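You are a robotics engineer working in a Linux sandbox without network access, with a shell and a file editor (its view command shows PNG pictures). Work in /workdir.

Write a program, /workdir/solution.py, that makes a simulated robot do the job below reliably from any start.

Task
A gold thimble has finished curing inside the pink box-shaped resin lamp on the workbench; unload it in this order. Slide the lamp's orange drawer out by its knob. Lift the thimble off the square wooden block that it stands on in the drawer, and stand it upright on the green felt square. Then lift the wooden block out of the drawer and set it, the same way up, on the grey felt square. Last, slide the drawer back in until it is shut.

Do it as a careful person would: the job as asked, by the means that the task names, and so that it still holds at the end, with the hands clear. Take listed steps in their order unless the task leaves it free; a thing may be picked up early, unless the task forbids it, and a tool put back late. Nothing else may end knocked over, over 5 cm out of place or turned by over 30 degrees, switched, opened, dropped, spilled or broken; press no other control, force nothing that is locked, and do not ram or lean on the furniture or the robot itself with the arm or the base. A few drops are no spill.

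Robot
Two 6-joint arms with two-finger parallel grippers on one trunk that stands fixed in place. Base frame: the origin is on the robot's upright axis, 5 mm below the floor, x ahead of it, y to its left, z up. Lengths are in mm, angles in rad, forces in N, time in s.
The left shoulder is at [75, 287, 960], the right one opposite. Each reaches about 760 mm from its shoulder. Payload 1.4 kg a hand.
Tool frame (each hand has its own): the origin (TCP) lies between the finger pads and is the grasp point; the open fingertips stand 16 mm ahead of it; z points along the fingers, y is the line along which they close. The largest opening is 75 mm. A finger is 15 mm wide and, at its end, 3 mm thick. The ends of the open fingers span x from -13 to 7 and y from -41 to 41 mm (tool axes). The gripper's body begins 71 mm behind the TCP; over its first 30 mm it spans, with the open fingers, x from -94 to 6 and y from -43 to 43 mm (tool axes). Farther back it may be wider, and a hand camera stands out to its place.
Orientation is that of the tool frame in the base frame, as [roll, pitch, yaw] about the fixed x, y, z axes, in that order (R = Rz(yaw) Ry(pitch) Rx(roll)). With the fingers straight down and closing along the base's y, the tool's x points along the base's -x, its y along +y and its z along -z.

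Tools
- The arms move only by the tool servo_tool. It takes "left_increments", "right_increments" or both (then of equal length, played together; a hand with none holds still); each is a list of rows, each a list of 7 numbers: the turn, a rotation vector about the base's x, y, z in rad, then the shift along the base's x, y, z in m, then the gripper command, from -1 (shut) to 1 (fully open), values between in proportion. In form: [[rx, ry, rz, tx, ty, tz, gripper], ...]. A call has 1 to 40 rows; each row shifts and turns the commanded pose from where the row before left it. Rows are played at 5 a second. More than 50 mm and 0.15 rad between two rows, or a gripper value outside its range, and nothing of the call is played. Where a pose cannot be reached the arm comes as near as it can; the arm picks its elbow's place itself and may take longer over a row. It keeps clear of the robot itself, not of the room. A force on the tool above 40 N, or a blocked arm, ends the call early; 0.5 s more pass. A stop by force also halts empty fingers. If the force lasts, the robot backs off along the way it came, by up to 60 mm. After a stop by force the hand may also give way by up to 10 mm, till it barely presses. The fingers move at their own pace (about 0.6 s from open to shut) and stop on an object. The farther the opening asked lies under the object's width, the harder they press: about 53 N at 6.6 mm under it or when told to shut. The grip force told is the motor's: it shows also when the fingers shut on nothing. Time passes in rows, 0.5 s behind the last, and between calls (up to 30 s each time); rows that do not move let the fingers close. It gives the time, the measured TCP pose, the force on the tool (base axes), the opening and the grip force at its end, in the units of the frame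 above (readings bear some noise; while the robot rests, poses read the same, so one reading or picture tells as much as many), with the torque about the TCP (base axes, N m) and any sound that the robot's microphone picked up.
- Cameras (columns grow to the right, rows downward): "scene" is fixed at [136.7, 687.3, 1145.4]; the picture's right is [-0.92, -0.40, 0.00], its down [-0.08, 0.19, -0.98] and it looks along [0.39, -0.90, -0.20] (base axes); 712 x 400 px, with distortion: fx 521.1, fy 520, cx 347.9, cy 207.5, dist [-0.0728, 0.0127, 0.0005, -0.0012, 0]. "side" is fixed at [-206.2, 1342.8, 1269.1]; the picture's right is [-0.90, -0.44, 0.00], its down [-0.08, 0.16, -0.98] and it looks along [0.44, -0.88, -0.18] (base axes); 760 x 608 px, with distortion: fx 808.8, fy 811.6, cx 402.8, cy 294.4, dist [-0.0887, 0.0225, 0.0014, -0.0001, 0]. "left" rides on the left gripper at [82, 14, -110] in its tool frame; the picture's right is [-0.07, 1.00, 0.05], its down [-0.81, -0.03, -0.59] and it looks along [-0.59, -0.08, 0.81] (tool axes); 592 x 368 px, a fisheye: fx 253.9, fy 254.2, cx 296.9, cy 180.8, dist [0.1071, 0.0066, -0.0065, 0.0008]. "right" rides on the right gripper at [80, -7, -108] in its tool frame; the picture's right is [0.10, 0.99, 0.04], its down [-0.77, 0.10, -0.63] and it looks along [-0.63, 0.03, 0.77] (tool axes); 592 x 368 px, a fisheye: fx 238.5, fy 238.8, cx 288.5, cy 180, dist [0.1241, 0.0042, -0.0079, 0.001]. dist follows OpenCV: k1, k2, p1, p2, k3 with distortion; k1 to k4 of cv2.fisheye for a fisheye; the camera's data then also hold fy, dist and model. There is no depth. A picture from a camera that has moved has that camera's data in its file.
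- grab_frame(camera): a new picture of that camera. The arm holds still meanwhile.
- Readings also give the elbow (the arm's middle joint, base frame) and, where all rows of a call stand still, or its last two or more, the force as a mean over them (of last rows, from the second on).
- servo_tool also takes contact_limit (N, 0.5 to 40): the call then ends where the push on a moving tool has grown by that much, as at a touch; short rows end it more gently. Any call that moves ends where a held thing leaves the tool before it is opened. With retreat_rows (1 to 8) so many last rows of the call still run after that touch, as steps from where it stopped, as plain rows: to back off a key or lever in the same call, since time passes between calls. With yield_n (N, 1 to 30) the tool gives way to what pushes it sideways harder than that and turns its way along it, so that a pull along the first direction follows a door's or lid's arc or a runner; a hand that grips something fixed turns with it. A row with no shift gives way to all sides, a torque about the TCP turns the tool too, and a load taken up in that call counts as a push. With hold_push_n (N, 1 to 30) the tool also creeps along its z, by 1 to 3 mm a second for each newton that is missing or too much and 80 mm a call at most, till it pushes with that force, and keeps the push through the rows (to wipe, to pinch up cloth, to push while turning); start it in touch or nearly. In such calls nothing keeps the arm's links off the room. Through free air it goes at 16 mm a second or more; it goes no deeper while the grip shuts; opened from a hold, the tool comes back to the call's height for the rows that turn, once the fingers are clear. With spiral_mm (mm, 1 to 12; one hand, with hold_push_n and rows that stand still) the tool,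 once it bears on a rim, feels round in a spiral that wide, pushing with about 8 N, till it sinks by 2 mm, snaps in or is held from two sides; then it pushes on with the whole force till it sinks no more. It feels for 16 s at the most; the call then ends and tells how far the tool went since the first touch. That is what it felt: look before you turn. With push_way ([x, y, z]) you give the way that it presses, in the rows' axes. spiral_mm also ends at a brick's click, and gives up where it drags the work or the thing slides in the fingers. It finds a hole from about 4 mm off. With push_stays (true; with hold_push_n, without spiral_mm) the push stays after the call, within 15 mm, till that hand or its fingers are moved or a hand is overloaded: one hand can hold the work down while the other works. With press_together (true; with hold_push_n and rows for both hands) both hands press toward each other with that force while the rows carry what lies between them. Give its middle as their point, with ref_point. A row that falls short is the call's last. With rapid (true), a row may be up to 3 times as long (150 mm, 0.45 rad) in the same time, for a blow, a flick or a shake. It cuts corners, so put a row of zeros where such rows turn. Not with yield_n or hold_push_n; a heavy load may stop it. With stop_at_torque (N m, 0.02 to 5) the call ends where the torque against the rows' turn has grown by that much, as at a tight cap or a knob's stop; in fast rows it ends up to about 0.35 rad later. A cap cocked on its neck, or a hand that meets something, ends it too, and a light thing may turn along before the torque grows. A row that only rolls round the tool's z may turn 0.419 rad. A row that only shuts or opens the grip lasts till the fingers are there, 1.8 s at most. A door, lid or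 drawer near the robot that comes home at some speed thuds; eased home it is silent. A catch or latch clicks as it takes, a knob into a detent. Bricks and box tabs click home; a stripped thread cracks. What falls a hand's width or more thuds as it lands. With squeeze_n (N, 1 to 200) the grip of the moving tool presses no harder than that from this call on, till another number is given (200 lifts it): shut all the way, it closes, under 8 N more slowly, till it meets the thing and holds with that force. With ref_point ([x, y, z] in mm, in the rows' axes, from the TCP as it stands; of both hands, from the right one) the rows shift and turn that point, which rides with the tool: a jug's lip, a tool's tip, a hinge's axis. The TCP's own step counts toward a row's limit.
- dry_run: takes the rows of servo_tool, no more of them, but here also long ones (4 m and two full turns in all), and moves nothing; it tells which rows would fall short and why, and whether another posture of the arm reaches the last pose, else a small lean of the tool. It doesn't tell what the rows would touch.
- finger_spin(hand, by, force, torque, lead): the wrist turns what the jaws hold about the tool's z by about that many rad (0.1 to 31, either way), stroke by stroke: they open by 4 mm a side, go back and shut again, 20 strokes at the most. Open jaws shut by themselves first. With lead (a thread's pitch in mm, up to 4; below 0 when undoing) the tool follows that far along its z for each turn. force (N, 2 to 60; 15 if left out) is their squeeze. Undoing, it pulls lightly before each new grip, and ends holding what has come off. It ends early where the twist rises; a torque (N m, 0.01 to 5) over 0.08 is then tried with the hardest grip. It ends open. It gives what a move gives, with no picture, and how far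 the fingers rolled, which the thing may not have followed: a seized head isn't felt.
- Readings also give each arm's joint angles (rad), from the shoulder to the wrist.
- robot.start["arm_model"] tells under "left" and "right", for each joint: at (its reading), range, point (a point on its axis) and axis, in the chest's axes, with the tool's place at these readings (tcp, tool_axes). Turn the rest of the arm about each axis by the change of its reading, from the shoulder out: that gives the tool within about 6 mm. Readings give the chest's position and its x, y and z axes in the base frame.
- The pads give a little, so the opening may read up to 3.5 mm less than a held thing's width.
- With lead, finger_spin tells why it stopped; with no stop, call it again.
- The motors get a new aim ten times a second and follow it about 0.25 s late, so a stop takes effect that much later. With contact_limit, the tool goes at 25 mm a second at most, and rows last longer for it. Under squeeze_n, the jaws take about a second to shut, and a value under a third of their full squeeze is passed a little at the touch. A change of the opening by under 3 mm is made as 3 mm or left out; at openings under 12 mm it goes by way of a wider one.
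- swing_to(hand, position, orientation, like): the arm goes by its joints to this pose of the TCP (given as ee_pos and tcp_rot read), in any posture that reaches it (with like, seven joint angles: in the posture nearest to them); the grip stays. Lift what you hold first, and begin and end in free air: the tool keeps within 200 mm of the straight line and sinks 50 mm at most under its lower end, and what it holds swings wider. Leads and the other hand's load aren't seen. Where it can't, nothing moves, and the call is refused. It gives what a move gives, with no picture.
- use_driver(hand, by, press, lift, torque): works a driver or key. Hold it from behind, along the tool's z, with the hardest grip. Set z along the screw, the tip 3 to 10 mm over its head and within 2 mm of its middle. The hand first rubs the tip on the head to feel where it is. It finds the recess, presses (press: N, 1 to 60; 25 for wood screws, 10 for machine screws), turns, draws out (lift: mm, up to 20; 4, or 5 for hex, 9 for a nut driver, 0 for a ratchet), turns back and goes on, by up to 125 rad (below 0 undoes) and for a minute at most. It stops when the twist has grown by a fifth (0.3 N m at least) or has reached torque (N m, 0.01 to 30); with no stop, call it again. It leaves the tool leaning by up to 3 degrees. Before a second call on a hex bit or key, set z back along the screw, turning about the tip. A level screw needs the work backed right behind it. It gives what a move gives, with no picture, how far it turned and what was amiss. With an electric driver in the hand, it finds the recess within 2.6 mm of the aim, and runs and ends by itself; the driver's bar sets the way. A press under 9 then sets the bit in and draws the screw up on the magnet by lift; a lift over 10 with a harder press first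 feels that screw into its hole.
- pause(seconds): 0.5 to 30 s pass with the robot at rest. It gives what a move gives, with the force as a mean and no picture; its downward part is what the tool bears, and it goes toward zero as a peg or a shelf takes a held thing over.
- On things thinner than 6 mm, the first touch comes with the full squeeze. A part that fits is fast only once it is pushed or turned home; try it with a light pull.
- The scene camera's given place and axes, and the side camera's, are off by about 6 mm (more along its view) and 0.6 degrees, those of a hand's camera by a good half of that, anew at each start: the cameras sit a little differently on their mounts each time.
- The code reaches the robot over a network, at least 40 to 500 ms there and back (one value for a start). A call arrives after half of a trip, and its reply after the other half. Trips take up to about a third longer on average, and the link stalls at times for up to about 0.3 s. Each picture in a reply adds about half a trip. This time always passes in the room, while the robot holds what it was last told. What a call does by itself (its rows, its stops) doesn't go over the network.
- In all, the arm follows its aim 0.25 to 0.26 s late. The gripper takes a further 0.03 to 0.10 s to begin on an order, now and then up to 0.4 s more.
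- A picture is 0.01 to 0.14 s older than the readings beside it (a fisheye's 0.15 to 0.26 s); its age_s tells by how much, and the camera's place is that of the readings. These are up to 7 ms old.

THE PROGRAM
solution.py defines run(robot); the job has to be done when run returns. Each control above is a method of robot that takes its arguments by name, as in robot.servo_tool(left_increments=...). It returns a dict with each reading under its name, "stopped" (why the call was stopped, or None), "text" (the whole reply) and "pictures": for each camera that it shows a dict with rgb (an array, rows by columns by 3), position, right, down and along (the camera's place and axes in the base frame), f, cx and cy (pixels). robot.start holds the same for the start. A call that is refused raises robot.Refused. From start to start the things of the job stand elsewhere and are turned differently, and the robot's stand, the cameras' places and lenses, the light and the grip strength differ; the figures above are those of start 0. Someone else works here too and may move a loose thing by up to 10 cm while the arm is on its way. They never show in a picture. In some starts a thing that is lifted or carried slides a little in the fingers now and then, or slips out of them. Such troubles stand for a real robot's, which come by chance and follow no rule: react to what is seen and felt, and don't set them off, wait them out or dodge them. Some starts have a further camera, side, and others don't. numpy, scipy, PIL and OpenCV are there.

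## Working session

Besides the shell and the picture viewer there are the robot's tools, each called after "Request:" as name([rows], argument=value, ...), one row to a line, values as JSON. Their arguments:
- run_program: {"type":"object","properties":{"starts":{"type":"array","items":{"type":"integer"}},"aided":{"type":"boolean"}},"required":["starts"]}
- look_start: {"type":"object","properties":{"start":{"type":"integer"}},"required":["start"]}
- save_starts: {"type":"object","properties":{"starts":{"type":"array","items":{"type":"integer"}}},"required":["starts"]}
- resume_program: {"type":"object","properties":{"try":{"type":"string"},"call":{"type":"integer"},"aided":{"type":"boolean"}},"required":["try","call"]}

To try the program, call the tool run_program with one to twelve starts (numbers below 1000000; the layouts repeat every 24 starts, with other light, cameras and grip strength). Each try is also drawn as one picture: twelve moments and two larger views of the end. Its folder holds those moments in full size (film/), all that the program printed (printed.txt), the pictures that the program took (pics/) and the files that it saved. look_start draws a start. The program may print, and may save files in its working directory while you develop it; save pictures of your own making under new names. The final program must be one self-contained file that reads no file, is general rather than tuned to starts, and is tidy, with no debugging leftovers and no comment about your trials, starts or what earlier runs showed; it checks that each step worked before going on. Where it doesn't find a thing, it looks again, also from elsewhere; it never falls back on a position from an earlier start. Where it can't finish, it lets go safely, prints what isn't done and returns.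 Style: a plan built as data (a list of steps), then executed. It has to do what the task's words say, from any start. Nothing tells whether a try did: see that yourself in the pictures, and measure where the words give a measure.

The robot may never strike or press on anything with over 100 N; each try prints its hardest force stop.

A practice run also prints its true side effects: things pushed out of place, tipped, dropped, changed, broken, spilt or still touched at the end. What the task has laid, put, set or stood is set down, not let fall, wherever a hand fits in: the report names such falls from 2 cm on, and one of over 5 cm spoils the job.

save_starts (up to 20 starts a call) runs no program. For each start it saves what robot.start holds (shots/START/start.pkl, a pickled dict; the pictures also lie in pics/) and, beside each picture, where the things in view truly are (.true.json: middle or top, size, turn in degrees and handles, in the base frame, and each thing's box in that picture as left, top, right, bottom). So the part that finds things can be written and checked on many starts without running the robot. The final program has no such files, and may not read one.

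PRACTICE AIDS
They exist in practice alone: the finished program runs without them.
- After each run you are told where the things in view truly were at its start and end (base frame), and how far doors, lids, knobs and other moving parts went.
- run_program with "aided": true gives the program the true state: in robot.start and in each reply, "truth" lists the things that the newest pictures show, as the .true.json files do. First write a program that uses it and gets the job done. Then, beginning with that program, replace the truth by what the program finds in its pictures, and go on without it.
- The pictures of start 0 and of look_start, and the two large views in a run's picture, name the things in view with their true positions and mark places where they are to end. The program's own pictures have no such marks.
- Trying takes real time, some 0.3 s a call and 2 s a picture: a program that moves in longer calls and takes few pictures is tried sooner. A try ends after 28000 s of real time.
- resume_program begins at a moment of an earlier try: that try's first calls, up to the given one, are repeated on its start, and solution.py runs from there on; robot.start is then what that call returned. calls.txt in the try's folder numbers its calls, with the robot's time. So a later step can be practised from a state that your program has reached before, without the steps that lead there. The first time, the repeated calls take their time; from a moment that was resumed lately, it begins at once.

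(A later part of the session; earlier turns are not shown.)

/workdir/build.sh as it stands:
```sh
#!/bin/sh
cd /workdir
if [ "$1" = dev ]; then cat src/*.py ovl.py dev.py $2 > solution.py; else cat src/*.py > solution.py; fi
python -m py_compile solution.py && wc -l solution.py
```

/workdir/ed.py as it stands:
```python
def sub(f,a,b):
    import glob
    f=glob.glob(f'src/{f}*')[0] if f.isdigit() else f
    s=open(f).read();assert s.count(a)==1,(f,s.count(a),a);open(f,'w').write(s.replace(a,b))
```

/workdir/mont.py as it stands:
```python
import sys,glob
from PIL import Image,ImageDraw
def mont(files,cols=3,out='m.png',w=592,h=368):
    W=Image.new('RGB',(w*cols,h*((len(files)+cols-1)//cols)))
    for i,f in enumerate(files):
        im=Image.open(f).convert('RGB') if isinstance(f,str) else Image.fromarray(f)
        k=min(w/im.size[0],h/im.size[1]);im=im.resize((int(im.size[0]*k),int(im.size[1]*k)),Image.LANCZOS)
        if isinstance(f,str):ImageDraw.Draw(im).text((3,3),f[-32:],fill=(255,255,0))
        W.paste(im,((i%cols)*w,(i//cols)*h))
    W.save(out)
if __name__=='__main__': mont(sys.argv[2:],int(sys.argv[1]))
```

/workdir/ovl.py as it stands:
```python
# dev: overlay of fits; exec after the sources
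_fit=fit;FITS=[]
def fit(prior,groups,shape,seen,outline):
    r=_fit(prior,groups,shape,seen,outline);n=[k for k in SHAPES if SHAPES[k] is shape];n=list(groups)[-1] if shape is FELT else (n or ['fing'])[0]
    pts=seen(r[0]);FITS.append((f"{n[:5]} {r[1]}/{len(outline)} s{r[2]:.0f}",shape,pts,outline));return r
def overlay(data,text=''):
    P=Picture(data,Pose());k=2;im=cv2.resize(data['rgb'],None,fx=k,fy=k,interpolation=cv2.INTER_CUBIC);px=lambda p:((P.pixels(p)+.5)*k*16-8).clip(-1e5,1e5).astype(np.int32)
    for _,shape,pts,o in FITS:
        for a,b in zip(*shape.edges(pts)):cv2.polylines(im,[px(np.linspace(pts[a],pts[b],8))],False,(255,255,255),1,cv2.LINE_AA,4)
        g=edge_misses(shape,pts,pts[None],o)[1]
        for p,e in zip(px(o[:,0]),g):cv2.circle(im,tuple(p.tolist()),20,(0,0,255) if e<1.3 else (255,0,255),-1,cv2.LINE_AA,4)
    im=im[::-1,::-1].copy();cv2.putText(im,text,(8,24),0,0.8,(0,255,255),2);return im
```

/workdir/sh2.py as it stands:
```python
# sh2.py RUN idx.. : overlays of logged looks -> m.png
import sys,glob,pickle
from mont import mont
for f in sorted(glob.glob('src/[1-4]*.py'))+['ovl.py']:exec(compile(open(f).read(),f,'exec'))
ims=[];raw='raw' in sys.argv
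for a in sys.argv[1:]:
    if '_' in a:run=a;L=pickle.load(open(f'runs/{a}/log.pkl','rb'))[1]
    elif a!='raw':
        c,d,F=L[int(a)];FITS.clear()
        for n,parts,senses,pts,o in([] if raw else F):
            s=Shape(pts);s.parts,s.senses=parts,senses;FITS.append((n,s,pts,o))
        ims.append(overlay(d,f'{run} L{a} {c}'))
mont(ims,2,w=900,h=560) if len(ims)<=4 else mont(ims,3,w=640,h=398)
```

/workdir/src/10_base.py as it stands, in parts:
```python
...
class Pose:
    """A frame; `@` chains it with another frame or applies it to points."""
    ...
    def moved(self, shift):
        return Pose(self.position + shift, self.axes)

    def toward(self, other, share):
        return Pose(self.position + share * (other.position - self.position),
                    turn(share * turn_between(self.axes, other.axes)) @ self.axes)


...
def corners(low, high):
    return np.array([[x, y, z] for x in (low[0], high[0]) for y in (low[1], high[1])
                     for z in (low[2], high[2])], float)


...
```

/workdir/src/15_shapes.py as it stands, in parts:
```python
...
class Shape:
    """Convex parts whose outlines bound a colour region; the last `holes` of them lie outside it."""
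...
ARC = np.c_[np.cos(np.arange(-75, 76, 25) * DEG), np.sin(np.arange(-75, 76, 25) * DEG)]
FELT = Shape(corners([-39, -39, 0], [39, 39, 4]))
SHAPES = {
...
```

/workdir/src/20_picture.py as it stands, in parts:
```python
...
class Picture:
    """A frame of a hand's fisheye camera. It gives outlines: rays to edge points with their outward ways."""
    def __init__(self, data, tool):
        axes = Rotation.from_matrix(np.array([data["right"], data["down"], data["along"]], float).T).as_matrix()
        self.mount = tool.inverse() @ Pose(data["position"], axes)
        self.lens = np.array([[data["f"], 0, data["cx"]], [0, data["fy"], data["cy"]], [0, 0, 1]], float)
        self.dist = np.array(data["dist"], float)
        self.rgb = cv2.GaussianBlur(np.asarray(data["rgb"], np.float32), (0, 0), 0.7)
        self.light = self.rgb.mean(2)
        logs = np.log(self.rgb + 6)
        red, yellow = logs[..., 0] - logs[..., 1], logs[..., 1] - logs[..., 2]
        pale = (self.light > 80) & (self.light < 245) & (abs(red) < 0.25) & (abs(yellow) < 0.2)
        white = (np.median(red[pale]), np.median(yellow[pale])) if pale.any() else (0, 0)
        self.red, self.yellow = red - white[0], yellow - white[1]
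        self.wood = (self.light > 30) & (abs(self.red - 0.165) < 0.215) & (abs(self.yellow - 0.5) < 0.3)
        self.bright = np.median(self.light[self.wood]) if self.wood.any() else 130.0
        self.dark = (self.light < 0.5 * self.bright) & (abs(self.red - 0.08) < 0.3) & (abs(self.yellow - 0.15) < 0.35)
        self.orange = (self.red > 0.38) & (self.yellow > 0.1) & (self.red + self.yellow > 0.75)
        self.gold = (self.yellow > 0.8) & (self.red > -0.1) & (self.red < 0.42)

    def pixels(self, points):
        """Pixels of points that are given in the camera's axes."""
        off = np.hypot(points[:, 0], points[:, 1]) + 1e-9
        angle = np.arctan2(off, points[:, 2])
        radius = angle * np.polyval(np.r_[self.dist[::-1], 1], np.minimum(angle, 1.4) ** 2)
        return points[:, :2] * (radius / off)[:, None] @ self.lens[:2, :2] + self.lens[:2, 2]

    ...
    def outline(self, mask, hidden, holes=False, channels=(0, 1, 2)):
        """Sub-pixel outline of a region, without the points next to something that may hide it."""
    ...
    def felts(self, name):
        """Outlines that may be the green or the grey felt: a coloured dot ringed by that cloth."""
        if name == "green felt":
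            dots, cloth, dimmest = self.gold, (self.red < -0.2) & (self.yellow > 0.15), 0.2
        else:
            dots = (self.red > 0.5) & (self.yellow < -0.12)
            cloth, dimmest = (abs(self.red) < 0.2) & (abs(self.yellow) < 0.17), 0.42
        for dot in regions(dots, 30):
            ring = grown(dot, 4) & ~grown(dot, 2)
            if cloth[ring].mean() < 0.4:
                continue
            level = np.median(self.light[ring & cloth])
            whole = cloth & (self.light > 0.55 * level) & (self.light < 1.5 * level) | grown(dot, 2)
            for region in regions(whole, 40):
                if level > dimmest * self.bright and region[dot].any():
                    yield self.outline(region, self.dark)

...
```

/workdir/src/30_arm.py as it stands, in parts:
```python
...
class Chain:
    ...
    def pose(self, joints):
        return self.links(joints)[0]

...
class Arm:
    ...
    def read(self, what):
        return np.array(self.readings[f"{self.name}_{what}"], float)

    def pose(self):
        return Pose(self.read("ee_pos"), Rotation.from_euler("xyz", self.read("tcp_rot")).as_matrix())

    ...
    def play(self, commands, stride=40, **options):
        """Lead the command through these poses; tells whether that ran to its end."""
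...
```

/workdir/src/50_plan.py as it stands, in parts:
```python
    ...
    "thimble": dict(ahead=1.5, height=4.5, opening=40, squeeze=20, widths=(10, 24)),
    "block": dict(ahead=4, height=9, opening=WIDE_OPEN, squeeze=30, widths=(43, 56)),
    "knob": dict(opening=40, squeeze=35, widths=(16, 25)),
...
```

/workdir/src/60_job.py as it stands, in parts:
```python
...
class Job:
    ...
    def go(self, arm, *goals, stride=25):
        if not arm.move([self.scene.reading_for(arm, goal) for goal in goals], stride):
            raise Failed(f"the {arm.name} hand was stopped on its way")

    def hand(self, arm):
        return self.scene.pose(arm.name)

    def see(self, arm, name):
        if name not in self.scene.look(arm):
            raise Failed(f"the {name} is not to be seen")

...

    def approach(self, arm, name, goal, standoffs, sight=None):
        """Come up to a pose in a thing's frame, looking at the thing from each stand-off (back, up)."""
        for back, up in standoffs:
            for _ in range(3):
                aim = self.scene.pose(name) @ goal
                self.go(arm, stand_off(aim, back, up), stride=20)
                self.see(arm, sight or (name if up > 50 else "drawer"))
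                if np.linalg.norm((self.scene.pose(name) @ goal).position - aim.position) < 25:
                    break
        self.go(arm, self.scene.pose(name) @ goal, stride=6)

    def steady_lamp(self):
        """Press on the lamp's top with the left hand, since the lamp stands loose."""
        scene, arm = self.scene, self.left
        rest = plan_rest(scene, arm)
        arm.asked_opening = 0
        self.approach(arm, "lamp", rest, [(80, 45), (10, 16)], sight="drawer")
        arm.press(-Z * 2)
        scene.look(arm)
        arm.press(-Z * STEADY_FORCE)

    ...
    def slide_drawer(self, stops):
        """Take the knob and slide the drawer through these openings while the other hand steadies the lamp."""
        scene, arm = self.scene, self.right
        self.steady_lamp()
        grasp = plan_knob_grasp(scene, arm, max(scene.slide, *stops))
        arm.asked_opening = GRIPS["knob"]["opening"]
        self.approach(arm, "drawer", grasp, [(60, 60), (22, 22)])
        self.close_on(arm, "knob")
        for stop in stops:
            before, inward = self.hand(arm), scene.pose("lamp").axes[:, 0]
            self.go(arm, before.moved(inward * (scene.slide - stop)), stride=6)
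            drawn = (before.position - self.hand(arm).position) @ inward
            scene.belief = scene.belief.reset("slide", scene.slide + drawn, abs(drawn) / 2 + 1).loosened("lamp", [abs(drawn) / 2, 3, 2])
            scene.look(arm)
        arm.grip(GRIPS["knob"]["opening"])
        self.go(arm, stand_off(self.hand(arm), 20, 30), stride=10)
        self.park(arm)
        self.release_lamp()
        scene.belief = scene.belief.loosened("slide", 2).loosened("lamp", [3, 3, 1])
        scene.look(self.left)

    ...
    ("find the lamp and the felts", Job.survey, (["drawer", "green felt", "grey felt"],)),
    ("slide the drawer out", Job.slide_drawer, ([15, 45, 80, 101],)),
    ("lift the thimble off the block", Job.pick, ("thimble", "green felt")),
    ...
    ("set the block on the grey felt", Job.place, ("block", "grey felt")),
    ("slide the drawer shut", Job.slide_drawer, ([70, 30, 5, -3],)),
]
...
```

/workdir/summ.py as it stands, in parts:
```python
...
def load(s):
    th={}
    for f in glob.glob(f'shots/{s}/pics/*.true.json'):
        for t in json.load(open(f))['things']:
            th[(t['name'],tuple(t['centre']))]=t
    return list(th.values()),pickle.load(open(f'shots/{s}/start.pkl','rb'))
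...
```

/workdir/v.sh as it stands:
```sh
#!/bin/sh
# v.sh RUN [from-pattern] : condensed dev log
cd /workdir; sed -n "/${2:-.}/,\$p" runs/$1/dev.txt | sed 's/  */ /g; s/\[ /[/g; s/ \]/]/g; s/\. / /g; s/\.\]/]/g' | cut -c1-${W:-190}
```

View /workdir/m.png

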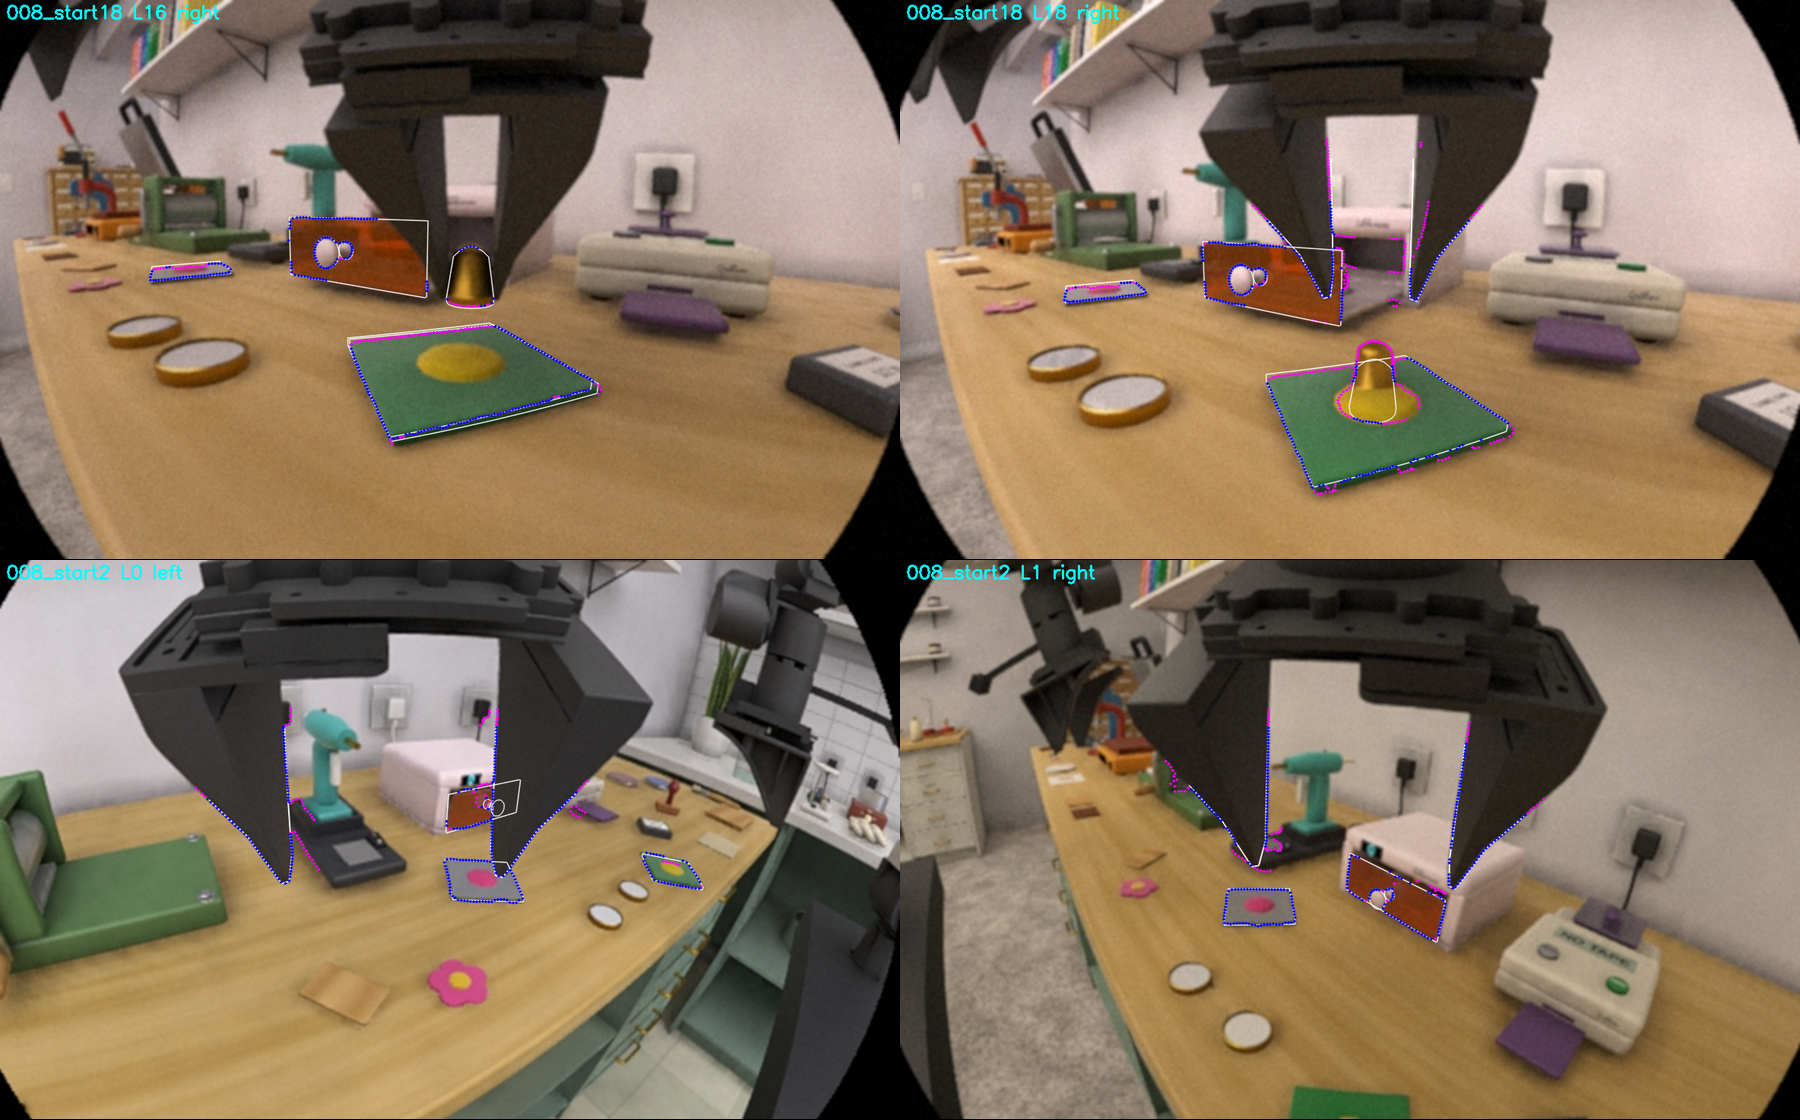

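```bash
cd /workdir && cat > col.py <<'E'
import sys,glob,pickle,json
for f in sorted(glob.glob('src/[12]*.py')):exec(compile(open(f).read(),f,'exec'))
np.set_printoptions(linewidth=220,formatter={'float':lambda x:'%5.2f'%x})
for s in list(range(26))+[48,49]:
    d=pickle.load(open(f'shots/{s}/start.pkl','rb'))
    for c in('left','right'):
        P=Picture(d['pictures'][c],Pose());lg=np.log(P.rgb+6);ch=np.dstack([lg[...,0]-lg[...,1],lg[...,1]-lg[...,2]])
        lit=ch[(P.light>70)&(P.rgb.max(2)<250)];w=np.median(lit[abs(lit[:,1]-np.percentile(lit[:,1],12))<0.08],0);ch-=w;lit=lit-w
        wd=lit[(lit[:,1]>0.2)&(lit[:,0]>-0.05)&(lit[:,0]<0.38)];out=f'{s:2d}{c[0]} white {w} wood {np.median(wd,0)} {len(wd)//1000}k'
        for t in json.load(open(f'shots/{s}/pics/000_{c}.true.json'))['things']:
            if t['name']=='felt patch':
                b=[v for k,v in t.items() if 'box' in k][0];x0,y0,x1,y1=[int(v) for v in b]
                if x1-x0>30 and y1-y0>16 and P.light[(y0+y1)//2,(x0+x1)//2]>50:
                    cx,cy=(x0+x1)//2,(y0+y1)//2;out+=f' | dot {ch[cy,cx]} cloth {np.median(ch[cy-2:cy+2,[cx-(x1-x0)*3//10,cx+(x1-x0)*3//10]].reshape(-1,2),0)}'
        print(out)
E
python col.py | sed 's/  */ /g; s/\[ /[/g; s/0\././g'
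```

```text
 0l white [.03 .12] wood [.14 .28] 41k | dot [-.46 .41] cloth [-.46 .35] | dot [.86 -.45] cloth [.39 -.25]Traceback (most recent call last):
  File "/workdir/col.py", line 12, in <module>
    b=[v for k,v in t.items() if 'box' in k][0];x0,y0,x1,y1=[int(v) for v in b]
      ~~~~~~~~~~~~~~~~~~~~~~~~~~~~~~~~~~~~~~^^^
IndexError: list index out of range
```

```bash
cd /workdir && python - <<'E'
s=open('col.py').read();a=s.index("                b=[v for")
s=s[:a]+'''                b=[v for k,v in t.items() if 'box' in k]
                if not b:continue
                x0,y0,x1,y1=[max(0,int(v)) for v in b[0]];v=ch[y0:y1,x0:x1].reshape(-1,2)
                if x1-x0>26 and y1-y0>14:
                    g=v[v[:,0]<-.12];p=v[(v[:,0]>.35)&(v[:,1]<0)]
                    if len(g)>100:y=v[v[:,1]>.8*np.percentile(v[:,1],99)];out+=f' | G {np.median(g,0)} {np.median(y,0)}'
                    elif len(p)>30:out+=f' | P {np.median(p,0)}'
        print(out)
'''
open('col.py','w').write(s)
E
python col.py | sed 's/  */ /g; s/\[ /[/g; s/0\././g; s/white //; s/wood //'
```

```text
 0l [.03 .12] [.14 .28] 41k | G [-.47 .35] [.10 1.13] | P [.83 -.44]
 0r [-.00 .05] [.14 .28] 39k | G [-.50 .43] [.12 1.16]
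 1l [.02 -.00] [.14 .34] 69k | G [-.31 .27] [.04 1.06] | P [.79 -.35]
 1r [-.03 .11] [.15 .29] 65k | G [-.60 .42] [.10 1.24] | P [.83 -.42]
 2l [.05 .02] [.14 .42] 60k | G [-.51 .38] [.11 1.42] | P [.88 -.48]
 2r [.09 .12] [.14 .43] 72k | G [-.74 .54] [.12 1.53]
 3l [.04 .07] [.14 .31] 55k | G [-.46 .31] [.10 1.19] | P [.81 -.41]
 3r [.06 .13] [.17 .34] 55k | G [-.70 .55] [.16 1.45] | P [.83 -.50]
 4l [.07 .13] [.15 .26] 48k | G [-.33 .27] [.13 .79] | P [.73 -.46]
 4r [.00 .15] [.16 .27] 63k | G [-.50 .41] [-.54 .43]
 5l [.07 .07] [.17 .28] 51k | G [-.44 .36] [.11 1.29] | P [.95 -.60]
 5r [.18 .07] [.16 .25] 40k | G [-.33 .35] [-.36 .37] | P [.62 -.36]
 6l [.05 .15] [.15 .36] 49k | G [-.40 .36] [.14 1.12] | P [.88 -.53]
 6r [.01 .12] [.16 .38] 49k | G [-.57 .51] [.04 .85]
 7l [-.06 .08] [.14 .33] 59k | G [-.40 .32] [.13 .98] | P [.82 -.48]
 7r [.10 .03] [.12 .34] 54k | G [-.58 .43] [.11 1.08] | P [.66 -.35]
 8l [.09 -.01] [.10 .35] 48k | G [-.45 .41] [.12 1.10]
 8r [.05 -.01] [.12 .32] 42k | G [-.34 .32] [.10 .67]
 9l [.05 .06] [.19 .28] 62k | G [-.41 .35] [.13 1.18] | P [.93 -.58]
 9r [.03 .14] [.18 .35] 66k | G [-.61 .43] [.11 1.59] | P [.91 -.48]
10l [.12 .06] [.13 .36] 62k | G [-.49 .42] [.15 1.45] | P [.96 -.57]
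10r [.06 .08] [.13 .34] 50k | G [-.55 .45] [.15 1.31] | P [.75 -.41]
11l [.07 .02] [.16 .36] 39k | P [.79 -.45]
11r [.01 -.00] [.14 .35] 34k | G [-.41 .35] [.10 .96] | P [.70 -.36]
12l [.10 .02] [.17 .36] 39k | P [.75 -.46]
12r [.10 .08] [.16 .33] 47k | G [-.41 .38] [.14 .91]
13l [.03 .07] [.16 .32] 70k | G [-.47 .38] [.13 1.38] | P [.73 -.33]
13r [.04 .11] [.15 .34] 59k | G [-.62 .45] [-.64 .45] | P [.77 -.32]
14l [-.02 .11] [.13 .28] 38k | G [-.44 .36] [.09 1.20] | P [.66 -.30]
14r [.09 -.00] [.16 .32] 41k | G [-.59 .48] [.12 1.65] | P [.75 -.36]
15l [-.00 .12] [.15 .28] 41k | G [-.40 .32] [.13 .98] | P [.83 -.48]
15r [.02 .17] [.17 .26] 51k | G [-.55 .51] [.17 1.00] | P [.80 -.55]
16l [.07 .03] [.19 .27] 44k
16r [.03 .05] [.21 .31] 48k | G [-.46 .40] [.17 1.11] | P [.78 -.51]
17l [.06 .11] [.18 .39] 55k | P [.89 -.47]
17r [.03 .09] [.17 .33] 73k | G [-.50 .42] [.13 1.09] | P [.81 -.45]
18l [-.01 -.03] [.13 .34] 55k | G [-.45 .36] [.10 1.15] | P [.80 -.43]
18r [.10 .06] [.14 .37] 52k | G [-.55 .41] [.11 1.41]
19l [.01 -.02] [.14 .26] 45k | G [-.35 .23] [.08 .81]
19r [.09 .15] [.16 .33] 40k | G [-.40 .29] [.09 1.06] | P [.70 -.39]
20l [.11 .11] [.12 .31] 56k | G [-.42 .37] [.11 1.02] | P [.84 -.46]
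20r [.02 .03] [.13 .34] 64k | G [-.67 .53] [.12 1.27] | P [.84 -.45]
21l [.06 .13] [.19 .40] 34k | G [-.55 .47] [.17 1.59] | P [.89 -.51]
21r [-.00 .07] [.19 .33] 50k | G [-.54 .52] [.10 .80] | P [.81 -.51]
22l [.03 .05] [.20 .32] 42k | P [.93 -.53]
22r [-.08 .06] [.19 .31] 41k | G [-.48 .38] [.14 1.32] | P [.80 -.44]
23l [.07 .06] [.15 .34] 65k | G [-.43 .36] [.12 1.17] | P [.91 -.53]
23r [.03 .10] [.16 .33] 63k | G [-.60 .52] [.14 1.24] | P [.80 -.46]
24l [.08 .02] [.14 .34] 49k | G [-.44 .35] [.11 1.18] | P [.82 -.43]
24r [.07 .00] [.15 .33] 45k | G [-.50 .45] [.14 1.17] | P [.66 -.36]
25l [.07 .03] [.15 .35] 65k | G [-.43 .37] [.09 1.30] | P [.92 -.45]
25r [.07 .00] [.15 .32] 66k | G [-.62 .46] [.11 1.23] | P [.84 -.44]
48l [.08 .08] [.15 .30] 50k | G [-.41 .30] [.09 .92] | P [.73 -.41]
48r [.02 .13] [.14 .36] 49k | G [-.53 .38] [.08 1.11] | P [.65 -.29]
49l [.06 .01] [.14 .28] 66k | G [-.35 .31] [.10 .92] | P [.84 -.50]
49r [.06 .09] [.14 .27] 53k | P [.77 -.44]
```

```bash
cd /workdir && python - <<'E'
from ed import sub
s=open('src/20_picture.py').read();a=s.index('        logs = np.log');b=s.index('    def pixels')
s=s[:a]+'''        hues = -np.diff(np.log(self.rgb + 6), axis=2)
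        lit = hues[self.light >= np.median(self.light) / 2 + 10]
        white = np.median(lit[abs(lit[:, 1] - np.percentile(lit[:, 1], 12)) < 0.08], 0)
        self.red, self.yellow = red, yellow = np.moveaxis(hues - white, 2, 0)
        self.wood = (self.light > 40) & (abs(red - 0.17) < 0.15) & (abs(yellow - 0.45) < 0.28)
        wood_red, wood_yellow, self.bright = np.median(np.dstack([red, yellow, self.light])[self.wood], 0)
        self.dark = (self.light < 0.5 * self.bright) & (abs(red - 0.08) < 0.3) & (abs(yellow - 0.15) < 0.35)
        self.orange = (red > 0.38) & (yellow > 0.1) & (red + yellow > 0.75)
        rich = (yellow > wood_yellow + 0.26) & (red > -0.1) & (red < 0.45)
        warm = red > 0.03 + wood_red / 2 + 0.085 * yellow
        self.gold, self.lemon = rich & warm, rich & ~warm

'''+s[b:]
open('src/20_picture.py','w').write(s)
sub('20','dots, cloth, dimmest = self.gold, (self.red < -0.2) & (self.yellow > 0.15), 0.2','dots, cloth, dimmest = self.lemon, (self.red < -0.15) & (self.yellow > 0.1), 0.2')
sub('20','dots = (self.red > 0.5) & (self.yellow < -0.12)','dots = (self.red > 0.45) & (self.yellow < -0.12)')
sub('20','''                if level > dimmest * self.bright and region[dot].any():
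                    yield self.outline(region, self.dark)''','''                if level > dimmest * self.bright and region[dot].any():
                    yield self.outline(region, self.dark | self.gold | self.orange)''')
sub('15','FELT = Shape(corners([-39, -39, 0], [39, 39, 4]))','FELT = Shape(corners([-39, -39, 0], [39, 39, 4]), corners([-39, -39, 3.9], [39, 39, 4]))')
sub('50','"block": dict(ahead=4, height=9,','"block": dict(ahead=4, height=11,')
sub('60','''                self.see(arm, sight or (name if up > 50 else "drawer"))
''','''                self.see(arm, "drawer")
''')
sub('60','''        self.go(arm, self.scene.pose(name) @ goal, stride=6)

''','''        self.settle(arm, self.scene.pose(name) @ goal)

''')
sub('60','''    def hand(self, arm):''','''    def settle(self, arm, goal):
        """Go slowly to a pose, halting just short of it, since a second step the same way is exact."""
        start = self.hand(arm)
        self.go(arm, goal.toward(start, min(0.5, 7 / np.linalg.norm(goal.position - start.position))), stride=7)
        self.go(arm, goal, stride=4)

    def hand(self, arm):''')
sub('60','def approach(self, arm, name, goal, standoffs, sight=None)','def approach(self, arm, name, goal, standoffs)')
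sub('60',', sight="drawer")',')')
sub('60','''            self.go(arm, before.moved(inward * (scene.slide - stop)), stride=6)
''','''            arm.play([arm.command.moved(inward * (scene.slide - stop))], stride=6)
''')
sub('60','([15, 45, 80, 101],)','([25, 60, 90, 101],)')
sub('60','([70, 30, 5, -3],)','([65, 25, 5, -5],)')
E
./build.sh dev
```

```text
966 solution.py
```

Request:
run_program(starts=[1,18,5,6], aided=true)

```text
start 1: the program ran to its end; ended at 159 s after 106 calls; force stops 0; side effects: none; picture: runs/011_start1/film.png
truly, at the start (base frame, mm): resin lamp tray middle [666.0, 16.0, 878.0], slid to 0.0 (shut 0.0, open 105.0); felt patch middle [455.0, -229.0, 862.0], turned -167.0 degrees; printing block middle [672.0, 16.0, 884.0], turned -85.0 degrees; felt patch middle [424.0, 137.0, 862.0], turned 164.0 degrees; resin pendant middle [388.0, -54.0, 863.0], turned -68.0 degrees; leather patch middle [343.0, 570.0, 861.0], turned -85.0 degrees; resin pendant middle [402.0, 18.0, 863.0], turned -103.0 degrees; embosser crank middle [479.0, 572.0, 918.0], turned to 0.0 degrees (shut 0.0, open 1080.0); leather patch middle [335.0, 660.0, 861.0], turned -85.0 degrees; wooden tag middle [426.0, 284.0, 862.0], turned -141.0 degrees; tape cassette middle [490.0, -343.0, 867.0], turned -54.0 degrees; felt flower middle [370.0, 205.0, 862.0], turned -88.0 degrees; embosser roller middle [573.0, 580.0, 933.0], turned to 0.0 degrees (shut 0.0, open 360.0); chipboard tag middle [422.0, -433.0, 861.0], turned -96.0 degrees; label printer text key middle [648.0, -171.0, 911.0], slid to -0.0 (shut 0.0, open 3.0); embosser bed middle [566.0, 655.0, 895.0], slid to 0.0 (shut 0.0, open 200.0)
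truly, at the end (base frame, mm): resin lamp tray middle [659.0, 17.0, 878.0], slid to 0.0 (shut 0.0, open 105.0); thimble middle [459.0, -231.0, 876.0], turned -110.0 degrees; felt patch middle [455.0, -229.0, 862.0], turned -167.0 degrees; printing block middle [425.0, 136.0, 877.0], turned -115.0 degrees; felt patch middle [424.0, 137.0, 862.0], turned 164.0 degrees; felt flower middle [370.0, 205.0, 862.0], turned -88.0 degrees; wooden tag middle [426.0, 284.0, 862.0], turned -141.0 degrees; tape cassette middle [490.0, -343.0, 867.0], turned -54.0 degrees; resin pendant middle [388.0, -54.0, 863.0], turned -68.0 degrees; chipboard tag middle [422.0, -433.0, 861.0], turned -96.0 degrees; glue gun dock power switch middle [585.0, 200.0, 884.0], turned to -10.0 degrees (shut -10.0, open 10.0); glue gun trigger middle [633.0, 234.0, 959.0], slid to -0.0 (shut 0.0, open 9.0); resin pendant middle [402.0, 18.0, 863.0], turned -103.0 degrees; rubber stamp middle [527.0, -439.0, 894.0], turned -108.0 degrees; glue gun middle [658.0, 236.0, 948.0], turned -85.0 degrees; label printer print key middle [654.0, -241.0, 911.0], slid to -0.0 (shut 0.0, open 3.0)
truly, parts that move: resin lamp tray slides from 0 (shut) to 105 (open) mm: 0 at the start, 0 to 101.2 on the way, 0 at the end; embosser crank turns from 0 (shut) to 1080 (open) degrees: 0 at the start, 0 to 0 on the way, 0 at the end; embosser roller turns from 0 (shut) to 360 (open) degrees: 0 at the start, 0 to 0 on the way, 0 at the end; label printer text key slides from 0 (shut) to 3 (open) mm: -0 at the start, -0 to -0 on the way, -0 at the end; embosser bed slides from 0 (shut) to 200 (open) mm: 0 at the start, 0 to 0 on the way, 0 at the end; glue gun dock power switch turns from -10 (shut) to 10 (open) degrees: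 -10 at the start, -10 to -10 on the way, -10 at the end; glue gun trigger slides from 0 (shut) to 9 (open) mm: -0 at the start, -0 to -0 on the way, -0 at the end; label printer print key slides from 0 (shut) to 3 (open) mm: -0 at the start, -0 to -0 on the way, -0 at the end

start 18: the program ran to its end; ended at 119 s after 79 calls; force stops 0; side effects: none; picture: runs/011_start18/film.png
truly, at the start (base frame, mm): resin lamp tray middle [704.0, 10.0, 880.0], slid to 0.0 (shut 0.0, open 105.0); thimble middle [710.0, 9.0, 910.0], turned -92.0 degrees; felt patch middle [479.0, -119.0, 864.0], turned 141.0 degrees; printing block middle [710.0, 9.0, 886.0], turned -92.0 degrees; felt patch middle [524.0, 218.0, 864.0], turned 160.0 degrees; resin pendant middle [417.0, 40.0, 865.0], turned -45.0 degrees; felt flower middle [432.0, 236.0, 864.0], turned -90.0 degrees; resin pendant middle [420.0, -26.0, 865.0], turned -151.0 degrees; wooden tag middle [456.0, 383.0, 864.0], turned -150.0 degrees; tape cassette middle [517.0, -286.0, 869.0], turned -54.0 degrees; chipboard tag middle [451.0, -378.0, 863.0], turned -113.0 degrees; glue gun dock power switch middle [646.0, 202.0, 886.0], turned to -10.0 degrees (shut -10.0, open 10.0); glue gun trigger middle [697.0, 230.0, 961.0], slid to -0.0 (shut 0.0, open 9.0); glue gun dock middle [692.0, 230.0, 881.0], turned -92.0 degrees; label printer text key middle [663.0, -174.0, 913.0], slid to -0.0 (shut 0.0, open 3.0); glue gun middle [722.0, 229.0, 950.0], turned -92.0 degrees
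truly, at the end (base frame, mm): resin lamp tray middle [604.0, 13.0, 880.0], slid to 99.9 (shut 0.0, open 105.0); thimble middle [480.0, -118.0, 878.0], turned -92.0 degrees; felt patch middle [480.0, -120.0, 864.0], turned 141.0 degrees; printing block middle [526.0, 217.0, 879.0], turned -100.0 degrees; felt patch middle [524.0, 218.0, 864.0], turned 160.0 degrees; resin lamp start key middle [698.0, -40.0, 953.0], slid to -0.0 (shut 0.0, open 3.0); resin lamp middle [739.0, 8.0, 906.0], turned -92.0 degrees; glue gun trigger middle [697.0, 230.0, 961.0], slid to -0.0 (shut 0.0, open 9.0); glue gun dock power switch middle [646.0, 202.0, 886.0], turned to -10.0 degrees (shut -10.0, open 10.0); glue gun middle [722.0, 229.0, 950.0], turned -92.0 degrees; glue gun dock middle [692.0, 230.0, 881.0], turned -92.0 degrees; tape cassette middle [517.0, -286.0, 869.0], turned -54.0 degrees; label printer text key middle [663.0, -174.0, 913.0], slid to -0.0 (shut 0.0, open 3.0); chipboard tag middle [451.0, -378.0, 863.0], turned -113.0 degrees; resin lamp cord middle [894.0, 12.0, 883.0]; resin lamp plug middle [948.0, 1.0, 981.0], turned -92.0 degrees
truly, parts that move: resin lamp tray slides from 0 (shut) to 105 (open) mm: 0 at the start, 0 to 99.9 on the way, 99.9 at the end; glue gun dock power switch turns from -10 (shut) to 10 (open) degrees: -10 at the start, -10 to -10 on the way, -10 at the end; glue gun trigger slides from 0 (shut) to 9 (open) mm: -0 at the start, -0 to -0 on the way, -0 at the end; label printer text key slides from 0 (shut) to 3 (open) mm: -0 at the start, -0 to -0 on the way, -0 at the end; label printer print key slides from 0 (shut) to 3 (open) mm: -0 at the start, -0 to -0 on the way, -0 at the end; resin lamp start key slides from 0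 (shut) to 3 (open) mm: -0 at the start, -0 to -0 on the way, -0 at the end

start 5: the program ran to its end; ended at 110 s after 79 calls; force stops 0; side effects: none; picture: runs/011_start5/film.png
truly, at the start (base frame, mm): resin lamp tray middle [728.0, 92.0, 873.0], slid to 0.0 (shut 0.0, open 105.0); felt patch middle [485.0, -178.0, 857.0], turned 113.0 degrees; printing block middle [733.0, 92.0, 879.0], turned -83.0 degrees; felt patch middle [466.0, 180.0, 857.0], turned -18.0 degrees; resin pendant middle [440.0, 86.0, 858.0], turned -65.0 degrees; felt flower middle [444.0, 279.0, 857.0], turned -80.0 degrees; resin pendant middle [464.0, 25.0, 858.0], turned -98.0 degrees; wooden tag middle [402.0, 387.0, 857.0], turned -29.0 degrees; tape cassette middle [563.0, -256.0, 862.0], turned -30.0 degrees; glue gun dock power switch middle [642.0, 273.0, 879.0], turned to -10.0 degrees (shut -10.0, open 10.0); chipboard tag middle [487.0, -355.0, 856.0], turned -84.0 degrees; glue gun trigger middle [689.0, 309.0, 954.0], slid to -0.0 (shut 0.0, open 9.0); glue gun dock middle [684.0, 308.0, 874.0], turned -83.0 degrees
truly, at the end (base frame, mm): resin lamp tray middle [632.0, 81.0, 873.0], slid to 96.4 (shut 0.0, open 105.0); thimble middle [488.0, -179.0, 871.0], turned -112.0 degrees; felt patch middle [485.0, -178.0, 857.0], turned 113.0 degrees; printing block middle [465.0, 185.0, 872.0], turned -106.0 degrees; felt patch middle [466.0, 180.0, 857.0], turned -18.0 degrees; resin lamp start key middle [729.0, 42.0, 946.0], slid to -0.0 (shut 0.0, open 3.0); resin lamp middle [763.0, 96.0, 899.0], turned -84.0 degrees; glue gun trigger middle [689.0, 309.0, 954.0], slid to -0.0 (shut 0.0, open 9.0); glue gun dock power switch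 middle [642.0, 273.0, 879.0], turned to -10.0 degrees (shut -10.0, open 10.0); glue gun middle [713.0, 311.0, 943.0], turned -83.0 degrees; glue gun dock middle [684.0, 308.0, 874.0], turned -83.0 degrees; label printer text key middle [715.0, -96.0, 906.0], slid to -0.0 (shut 0.0, open 3.0); resin lamp cord middle [915.0, 123.0, 876.0]; chipboard tag middle [487.0, -355.0, 856.0], turned -84.0 degrees; tape cassette middle [563.0, -256.0, 862.0], turned -30.0 degrees; resin lamp plug middle [970.0, 119.0, 974.0], turned -83.0 degrees
truly, parts that move: resin lamp tray slides from 0 (shut) to 105 (open) mm: 0 at the start, 0 to 96.4 on the way, 96.4 at the end; glue gun dock power switch turns from -10 (shut) to 10 (open) degrees: -10 at the start, -10 to -10 on the way, -10 at the end; glue gun trigger slides from 0 (shut) to 9 (open) mm: -0 at the start, -0 to -0 on the way, -0 at the end; resin lamp start key slides from 0 (shut) to 3 (open) mm: -0 at the start, -0 to -0 on the way, -0 at the end; label printer print key slides from 0 (shut) to 3 (open) mm: -0 at the start, -0 to -0 on the way, -0 at the end; label printer text key slides from 0 (shut) to 3 (open) mm: -0 at the start, -0 to -0 on the way, -0 at the end; label printer lid turns from 0 (shut) to 100 (open) degrees: -0 at the start, -0 to -0 on the way, -0 at the end; stamps drawer slides from 0 (shut) to 328 (open) mm: 0 at the start, 0 to 0 on the way, 0 at the end

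start 6: the program ran to its end; ended at 193 s after 106 calls; force stops 0; side effects: none; picture: runs/011_start6/film.png
truly, at the start (base frame, mm): resin lamp tray middle [706.0, 33.0, 869.0], slid to 0.0 (shut 0.0, open 105.0); felt patch middle [431.0, -229.0, 853.0], turned -12.0 degrees; felt patch middle [522.0, 219.0, 853.0], turned -90.0 degrees; felt flower middle [409.0, 246.0, 853.0], turned -83.0 degrees; resin pendant middle [423.0, -29.0, 854.0], turned -76.0 degrees; resin pendant middle [419.0, 41.0, 854.0], turned -94.0 degrees; wooden tag middle [394.0, 387.0, 853.0], turned -140.0 degrees; glue gun dock power switch middle [631.0, 219.0, 875.0], turned to -10.0 degrees (shut -10.0, open 10.0); glue gun trigger middle [679.0, 252.0, 950.0], slid to -0.0 (shut 0.0, open 9.0); glue gun dock middle [674.0, 252.0, 870.0], turned -87.0 degrees; chipboard tag middle [499.0, -408.0, 852.0], turned -120.0 degrees; glue gun middle [704.0, 253.0, 939.0], turned -87.0 degrees; tape cassette middle [600.0, -305.0, 858.0], turned -105.0 degrees; label printer text key middle [682.0, -154.0, 902.0], slid to -0.0 (shut 0.0, open 3.0)
truly, at the end (base frame, mm): resin lamp tray middle [705.0, 33.0, 869.0], slid to 0.0 (shut 0.0, open 105.0); thimble middle [436.0, -229.0, 867.0], turned -107.0 degrees; felt patch middle [431.0, -229.0, 853.0], turned -12.0 degrees; printing block middle [525.0, 218.0, 868.0], turned -99.0 degrees; felt patch middle [522.0, 219.0, 853.0], turned -90.0 degrees; felt flower middle [409.0, 246.0, 853.0], turned -83.0 degrees; wooden tag middle [394.0, 387.0, 853.0], turned -140.0 degrees; resin pendant middle [419.0, 41.0, 854.0], turned -94.0 degrees; chipboard tag middle [499.0, -408.0, 852.0], turned -120.0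 degrees; resin pendant middle [423.0, -29.0, 854.0], turned -76.0 degrees; tape cassette middle [600.0, -305.0, 858.0], turned -105.0 degrees; glue gun dock power switch middle [631.0, 219.0, 875.0], turned to -10.0 degrees (shut -10.0, open 10.0); glue gun trigger middle [679.0, 252.0, 950.0], slid to -0.0 (shut 0.0, open 9.0); rubber stamp middle [572.0, -436.0, 885.0], turned -102.0 degrees; label printer print key middle [685.0, -224.0, 902.0], slid to -0.0 (shut 0.0, open 3.0); glue gun middle [704.0, 253.0, 939.0], turned -87.0 degrees
truly, parts that move: resin lamp tray slides from 0 (shut) to 105 (open) mm: 0 at the start, 0 to 101.7 on the way, 0 at the end; glue gun dock power switch turns from -10 (shut) to 10 (open) degrees: -10 at the start, -10 to -10 on the way, -10 at the end; glue gun trigger slides from 0 (shut) to 9 (open) mm: -0 at the start, -0 to -0 on the way, -0 at the end; label printer text key slides from 0 (shut) to 3 (open) mm: -0 at the start, -0 to -0 on the way, -0 at the end; embosser crank turns from 0 (shut) to 1080 (open) degrees: 0 at the start, 0 to 0 on the way, 0 at the end; label printer print key slides from 0 (shut) to 3 (open) mm: -0 at the start, -0 to -0 on the way, -0 at the end; resin lamp start key slides from 0 (shut) to 3 (open) mm: -0 at the start, -0 to -0 on the way, -0 at the end
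```

```bash
cd /workdir && ./v.sh 011_start18 'lift the block' | grep -v '^ true'; echo; ./v.sh 011_start5 'slide the drawer shut'; echo; W=150 ./v.sh 011_start1 'slide the drawer shut' | grep -v 'go l' | sed 's/imble.*//'; grep -h 'true slide' runs/011_start1/dev.txt | cut -c1-55 | sed -n 7,12p
```

```text
lift the block out of the drawer
 go l t86 [563 7 977] pitch 46 yaw 1 err [-1.2 0.2 -0.9] [0 -0.1 -0.2] F [-11.2 9.1 -4.9] w 75.0
 L20 l | fing 117/182 s1, drawe 256/276 s1, lamp 26/29 s0, block 32/40 s4 | jump block 2.5 drawe 1.5 lamp 1.3 | slide 98.5 lamp [636.9 19.9 -0.7]
 go l t88 [595 9 939] pitch 46 yaw 0 err [-0.4 0.4 -0.6] [0.3 -0.2 -0] F [-11.9 8.2 -2.9] w 75.0
 L21 l | fing 35/195 s1, drawe 258/332 s2, lamp 24/31 s0 | jump drawe 2.7 lamp 2.9 | slide 98.6 lamp [636.8 20.3 -0.7]
 go l t90 [605 11 909] pitch 46 yaw 1 err [-1.5 0.2 0.8] [0.1 -0.1 -0] F [0 -0.3 2] w 75.0
 go l t92 [607 11 903] pitch 46 yaw 1 err [0.9 -0.1 5] [-0.4 -0.6 -0.3] F [-3.9 1 -0.4] w 75.0
 grip l (0,) 49.1 26.2 moved [0.7 -0.5 -2.7]
 go l t96 [600 11 963] pitch 46 yaw 0 err [-1.2 2.1 -8.2] [0.7 0.8 -0.1] F [-10.2 6.4 -2.9] w 49.1
 L22 l | drawe 215/271 s2, block 51/98 s4 | jump block 1.9 drawe 3.3 | slide 98.6 lamp [636.9 20.1 -0.8]
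 est block left [604.2 24.7 61.6] tilt 8 true ([603.0, 15.0], 64.0, 1)
set the block on the grey felt
 go l t100 [520 216 962] pitch 53 yaw -10 err [-1.9 0 -4.6] [0.2 0.7 -0.1] F [3.5 -1.5 -1.2] w 49.1
 L23 l | drawe 124/125 s1, green 29/34 s0, grey 97/97 s1, lamp 19/21 s0, thimb 10/17 s1, block 34/111 s4 | jump drawe 3.4 green 3.9 grey 2.7 lamp 4.0 | slide 98.6 lamp [637 20.2 -0.8]
 est block left [522.7 222.4 66.5] tilt 1 true ([522.0, 215.0], 65.0, 6)
 go l t103 [520 218 922] pitch 53 yaw -9 err [-2.3 1.7 -2.7] [0.4 0.9 0.2] F [0.1 0.5 2.1] w 49.1
 L24 l | drawe 110/115 s0, grey 180/184 s2, lamp 19/21 s0, thimb 7/16 s1, block 12/128 s4 | jump drawe 0.6 grey 1.2 lamp 0.7 | slide 98.6 lamp [636.9 20 -0.8]
 est block left [522.9 226 29.2] tilt 1 true ([522.0, 218.0], 27.0, 6)
 go l t106 [519 218 893] pitch 53 yaw -10 err [1.4 0.3 4.6] [-0.1 -0.5 -0.1] F [-0.7 -0.1 3.3] w 49.1
 L25 l | drawe 110/117 s0, lamp 11/12 s0, thimb 4/17 s1, block 19/100 s5 | jump drawe 0.4 | slide 98.6 lamp [636.9 20.1 -0.8]
 est block left [526.6 224.9 7.5] tilt 1 true ([525.0, 217.0], 6.0, 7)
 grip l (np.float64(63.1),) 63.2 0.1 moved [-0.3 -0.2 -3]
 go l t110 [513 218 935] pitch 53 yaw -10 err [-0.1 -0.1 -1.3] [-0.1 0 -0.2] F [-0.7 0 -3.3] w 63.2
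 L26 l | fing 139/230 s0, drawe 104/108 s0, lamp 15/18 s0, thimb 10/18 s1, block 76/115 s3 | jump block 6.1 drawe 1.8 lamp 2.2 | slide 98.6 lamp [636.5 21 -0.7]
 est block bench [529.9 223.2 4.4] tilt 2 true ([526.0, 217.0], 6.0, 0)
 go l t113 [383 234 1050] pitch 31 yaw -36 err [-0.4 -0.1 -0] [-0.2 -0 -0.1] F [-5 -0.6 -5.3] w 75.0
 L27 l | fing 141/188 s0, drawe 82/84 s1, green 45/46 s1, lamp 8/14 s0, block 41/59 s1 | jump block 2.8 drawe 3.1 green 2.8 | slide 98.6 lamp [636.6 21.3 -0.6]
 est block bench [530.2 222.3 4.2] tilt 2 true ([526.0, 217.0], 6.0, 0)
slide the drawer shut
 go l t117 [612 95 1012] pitch 58 yaw -29 err [1.1 0.1 0.3] [0.2 0.1 0] F [1.6 -0.9 1.1] w 0.0
 L28 l | drawe 30/46 s1, lamp 37/39 s6 | jump drawe 5.8 lamp 6.2 | slide 98.3 lamp [636.2 20.7 -0.8]
 go l t119 [673 56 984] pitch 58 yaw -30 err [1.3 0.6 1.2] [0.1 -0.2 0] F [-13.7 5.1 -3.8] w 0.0
 L29 l | | jump | slide 98.3 lamp [636.2 20.7 -0.8]
EXC [('slide_drawer', 842), ('steady_lamp', 821), ('approach', 811), ('see', 784)] the drawer is not to be seen

slide the drawer shut
 go l t108 [621 158 1006] pitch 57 yaw -20 err [-0.5 2.2 0.3] [0.2 0.1 0.2] F [3.1 -0.6 1.6] w 0.0
 L28 l | drawe 101/115 s5, green 0/211 s0, lamp 31/32 s9 | jump drawe 6.0 lamp 6.4 | slide 93.1 lamp [654.9 77.1 6]
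 true slide 96.4 lamp [657.8 83.6 889] 6.3 block [465.0, 185.0] z6 t0
 go l t110 [689 132 981] pitch 58 yaw -20 err [-0.4 1.5 -0.1] [0.2 0 -0.1] F [-11 2.6 -2.7] w 0.0
 L29 l | drawe 20/41 s0, drawe 21/41 s1 | jump | slide 93.1 lamp [654.9 77.1 6]
 true slide 96.4 lamp [657.8 83.6 889] 6.3 block [465.0, 185.0] z6 t0
EXC [('slide_drawer', 842), ('steady_lamp', 821), ('approach', 811), ('see', 784)] the drawer is not to be seen

slide the drawer shut
 L28 l | drawe 74/82 s5, green 16/34 s0, green 0/60 s0, green 34/34 s0, lamp 40/42 s6, thimb 0/17 s0 | jump drawe 6.9 green 9.1 lamp 7.3 | slide 99.4 
 true slide 101.2 lamp [588 13.1 894] 3.4 
 L29 l | drawe 24/34 s2, lamp 63/69 s3 | jump drawe 2.1 lamp 2.5 | slide 98.9 lamp [604.8 13 4.9]
 true slide 101.2 lamp [588 13.1 894] 3.4 
 press l [-0 -0 -2] moved [1.3 0 0] [0 -0.2 0.1] F [5.3 -2.3 2.9]
 L30 l | | jump | slide 98.9 lamp [604.8 13 4.9]
 true slide 101.2 lamp [588 13.1 894] 3.4 
 press l [-0 -0 -18] moved [-3.2 1.5 -7] [0.7 1.1 -0.1] F [-3.1 1.3 16]
 go r t129 [441 -42 947] pitch 55 yaw 32 err [-0.6 0 -1.3] [0 0 -0] F [1.5 -0.8 3.5] w 41.6
 L31 r | fing 121/211 s0, drawe 98/120 s19, green 54/61 s19, lamp 15/23 s1, thimb 13/33 s2 | jump drawe 14.9 green 7.6 lamp 16.4 | slide 98.7 lamp [60
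 true slide 101.2 lamp [588 13.1 894] 3.4 
 go r t130 [469 -7 915] pitch 55 yaw 34 err [-0.7 2 -0.2] [-0.1 0.1 0.2] F [-4 -3.9 0.7] w 41.6
 L32 r | fing 104/206 s0, drawe 88/141 s6, block 6/18 s2 | jump drawe 1.2 | slide 98.7 lamp [604.3 12.9 4.9]
 true slide 101.2 lamp [588 13.1 894] 3.4 
 go r t132 [485 6 902] pitch 55 yaw 34 err [-1.3 -0.1 -2.6] [-0.1 0.2 0] F [-5.1 -2.3 0.8] w 41.6
 go r t133 [489 10 899] pitch 55 yaw 34 err [-0.4 0 -1] [-0.2 0.1 -0] F [-3.1 -3.7 1.4] w 41.6
 grip r (0,) 21.3 31.3 moved [1.2 0.5 0.9]
 L33 r | drawe 141/170 s2, lamp 21/23 s0 | jump drawe 1.7 lamp 4.5 | slide 67.6 lamp [600.3 12.5 2.7]
 true slide 70.3 lamp [588.2 13.2 894] 3.4 block [425.0, 136.0] z6 t0
 L34 r | drawe 138/141 s1, lamp 29/40 s0 | jump drawe 1.4 lamp 1.6 | slide 26.6 lamp [601 11.1 2.5]
 true slide 28.7 lamp [587.6 13.7 894] 3.4 block [425.0, 136.0] z6 t0
 L35 r | drawe 139/147 s0, lamp 46/59 s0 | jump drawe 1.1 lamp 1.2 | slide 5.7 lamp [601.5 10 2.5]
 true slide 7.0 lamp [588 13.4 894] 3.4
 !! None {'heard': 'thud'}
 L36 r | drawe 212/225 s0, lamp 44/58 s0 | jump drawe 1.1 lamp 1.2 | slide -1.3 lamp [602.1 9.3 2.8]
 true slide -0.0 lamp [588 13 894] 3.4
 grip r (40,) 40.3 0.0 moved [0.2 5.2 5.3]
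 go r t148 [574 -0 927] pitch 55 yaw 34 err [0 0 -1.7] [-0.2 0.1 0.1] F [5.9 4 -0.8] w 40.3
 go r t151 [369 -238 1049] pitch 29 yaw 31 err [-1.1 1.7 0.6] [0 -0.2 -0.1] F [3.8 1.9 3.7] w 75.0
 press l [0 0 0] moved [5.8 -3.2 7.6] [-1.1 -2 -0.1] F [0.8 -0.8 0.7]
 L37 l | fing 140/195 s1, drawe 69/74 s5, green 37/37 s3, lamp 10/15 s0, block 15/20 s0 | jump block 4.9 drawe 12.0 green 6.0 | slide -3.1 lamp [605.4
 true slide 0.0 lamp [589 12 894] 4.0 
 est block bench [445.2 137.1 3.9] tilt 1 true ([425.0, 136.0], 6.0, 0)
       true slide 0.0 lamp [597.  10. 894.] 5.1 imble [
       true slide 13.7 lamp [596.6  10.2 894. ] 5.1 imb
       true slide 61.4 lamp [596.2  10.5 894. ] 5.1 imb
       true slide 90.0 lamp [596.6  10.1 894. ] 5.1 imb
       true slide 101.0 lamp [596.6  10.1 894. ] 5.1 im
       true slide 101.0 lamp [596.6  10.1 894. ] 5.1 im
```

```bash
cd /workdir && python sh2.py 011_start18 22 24 26 27 28 011_start5 23 26 28 011_start6 24
```

```text
(no output)
```

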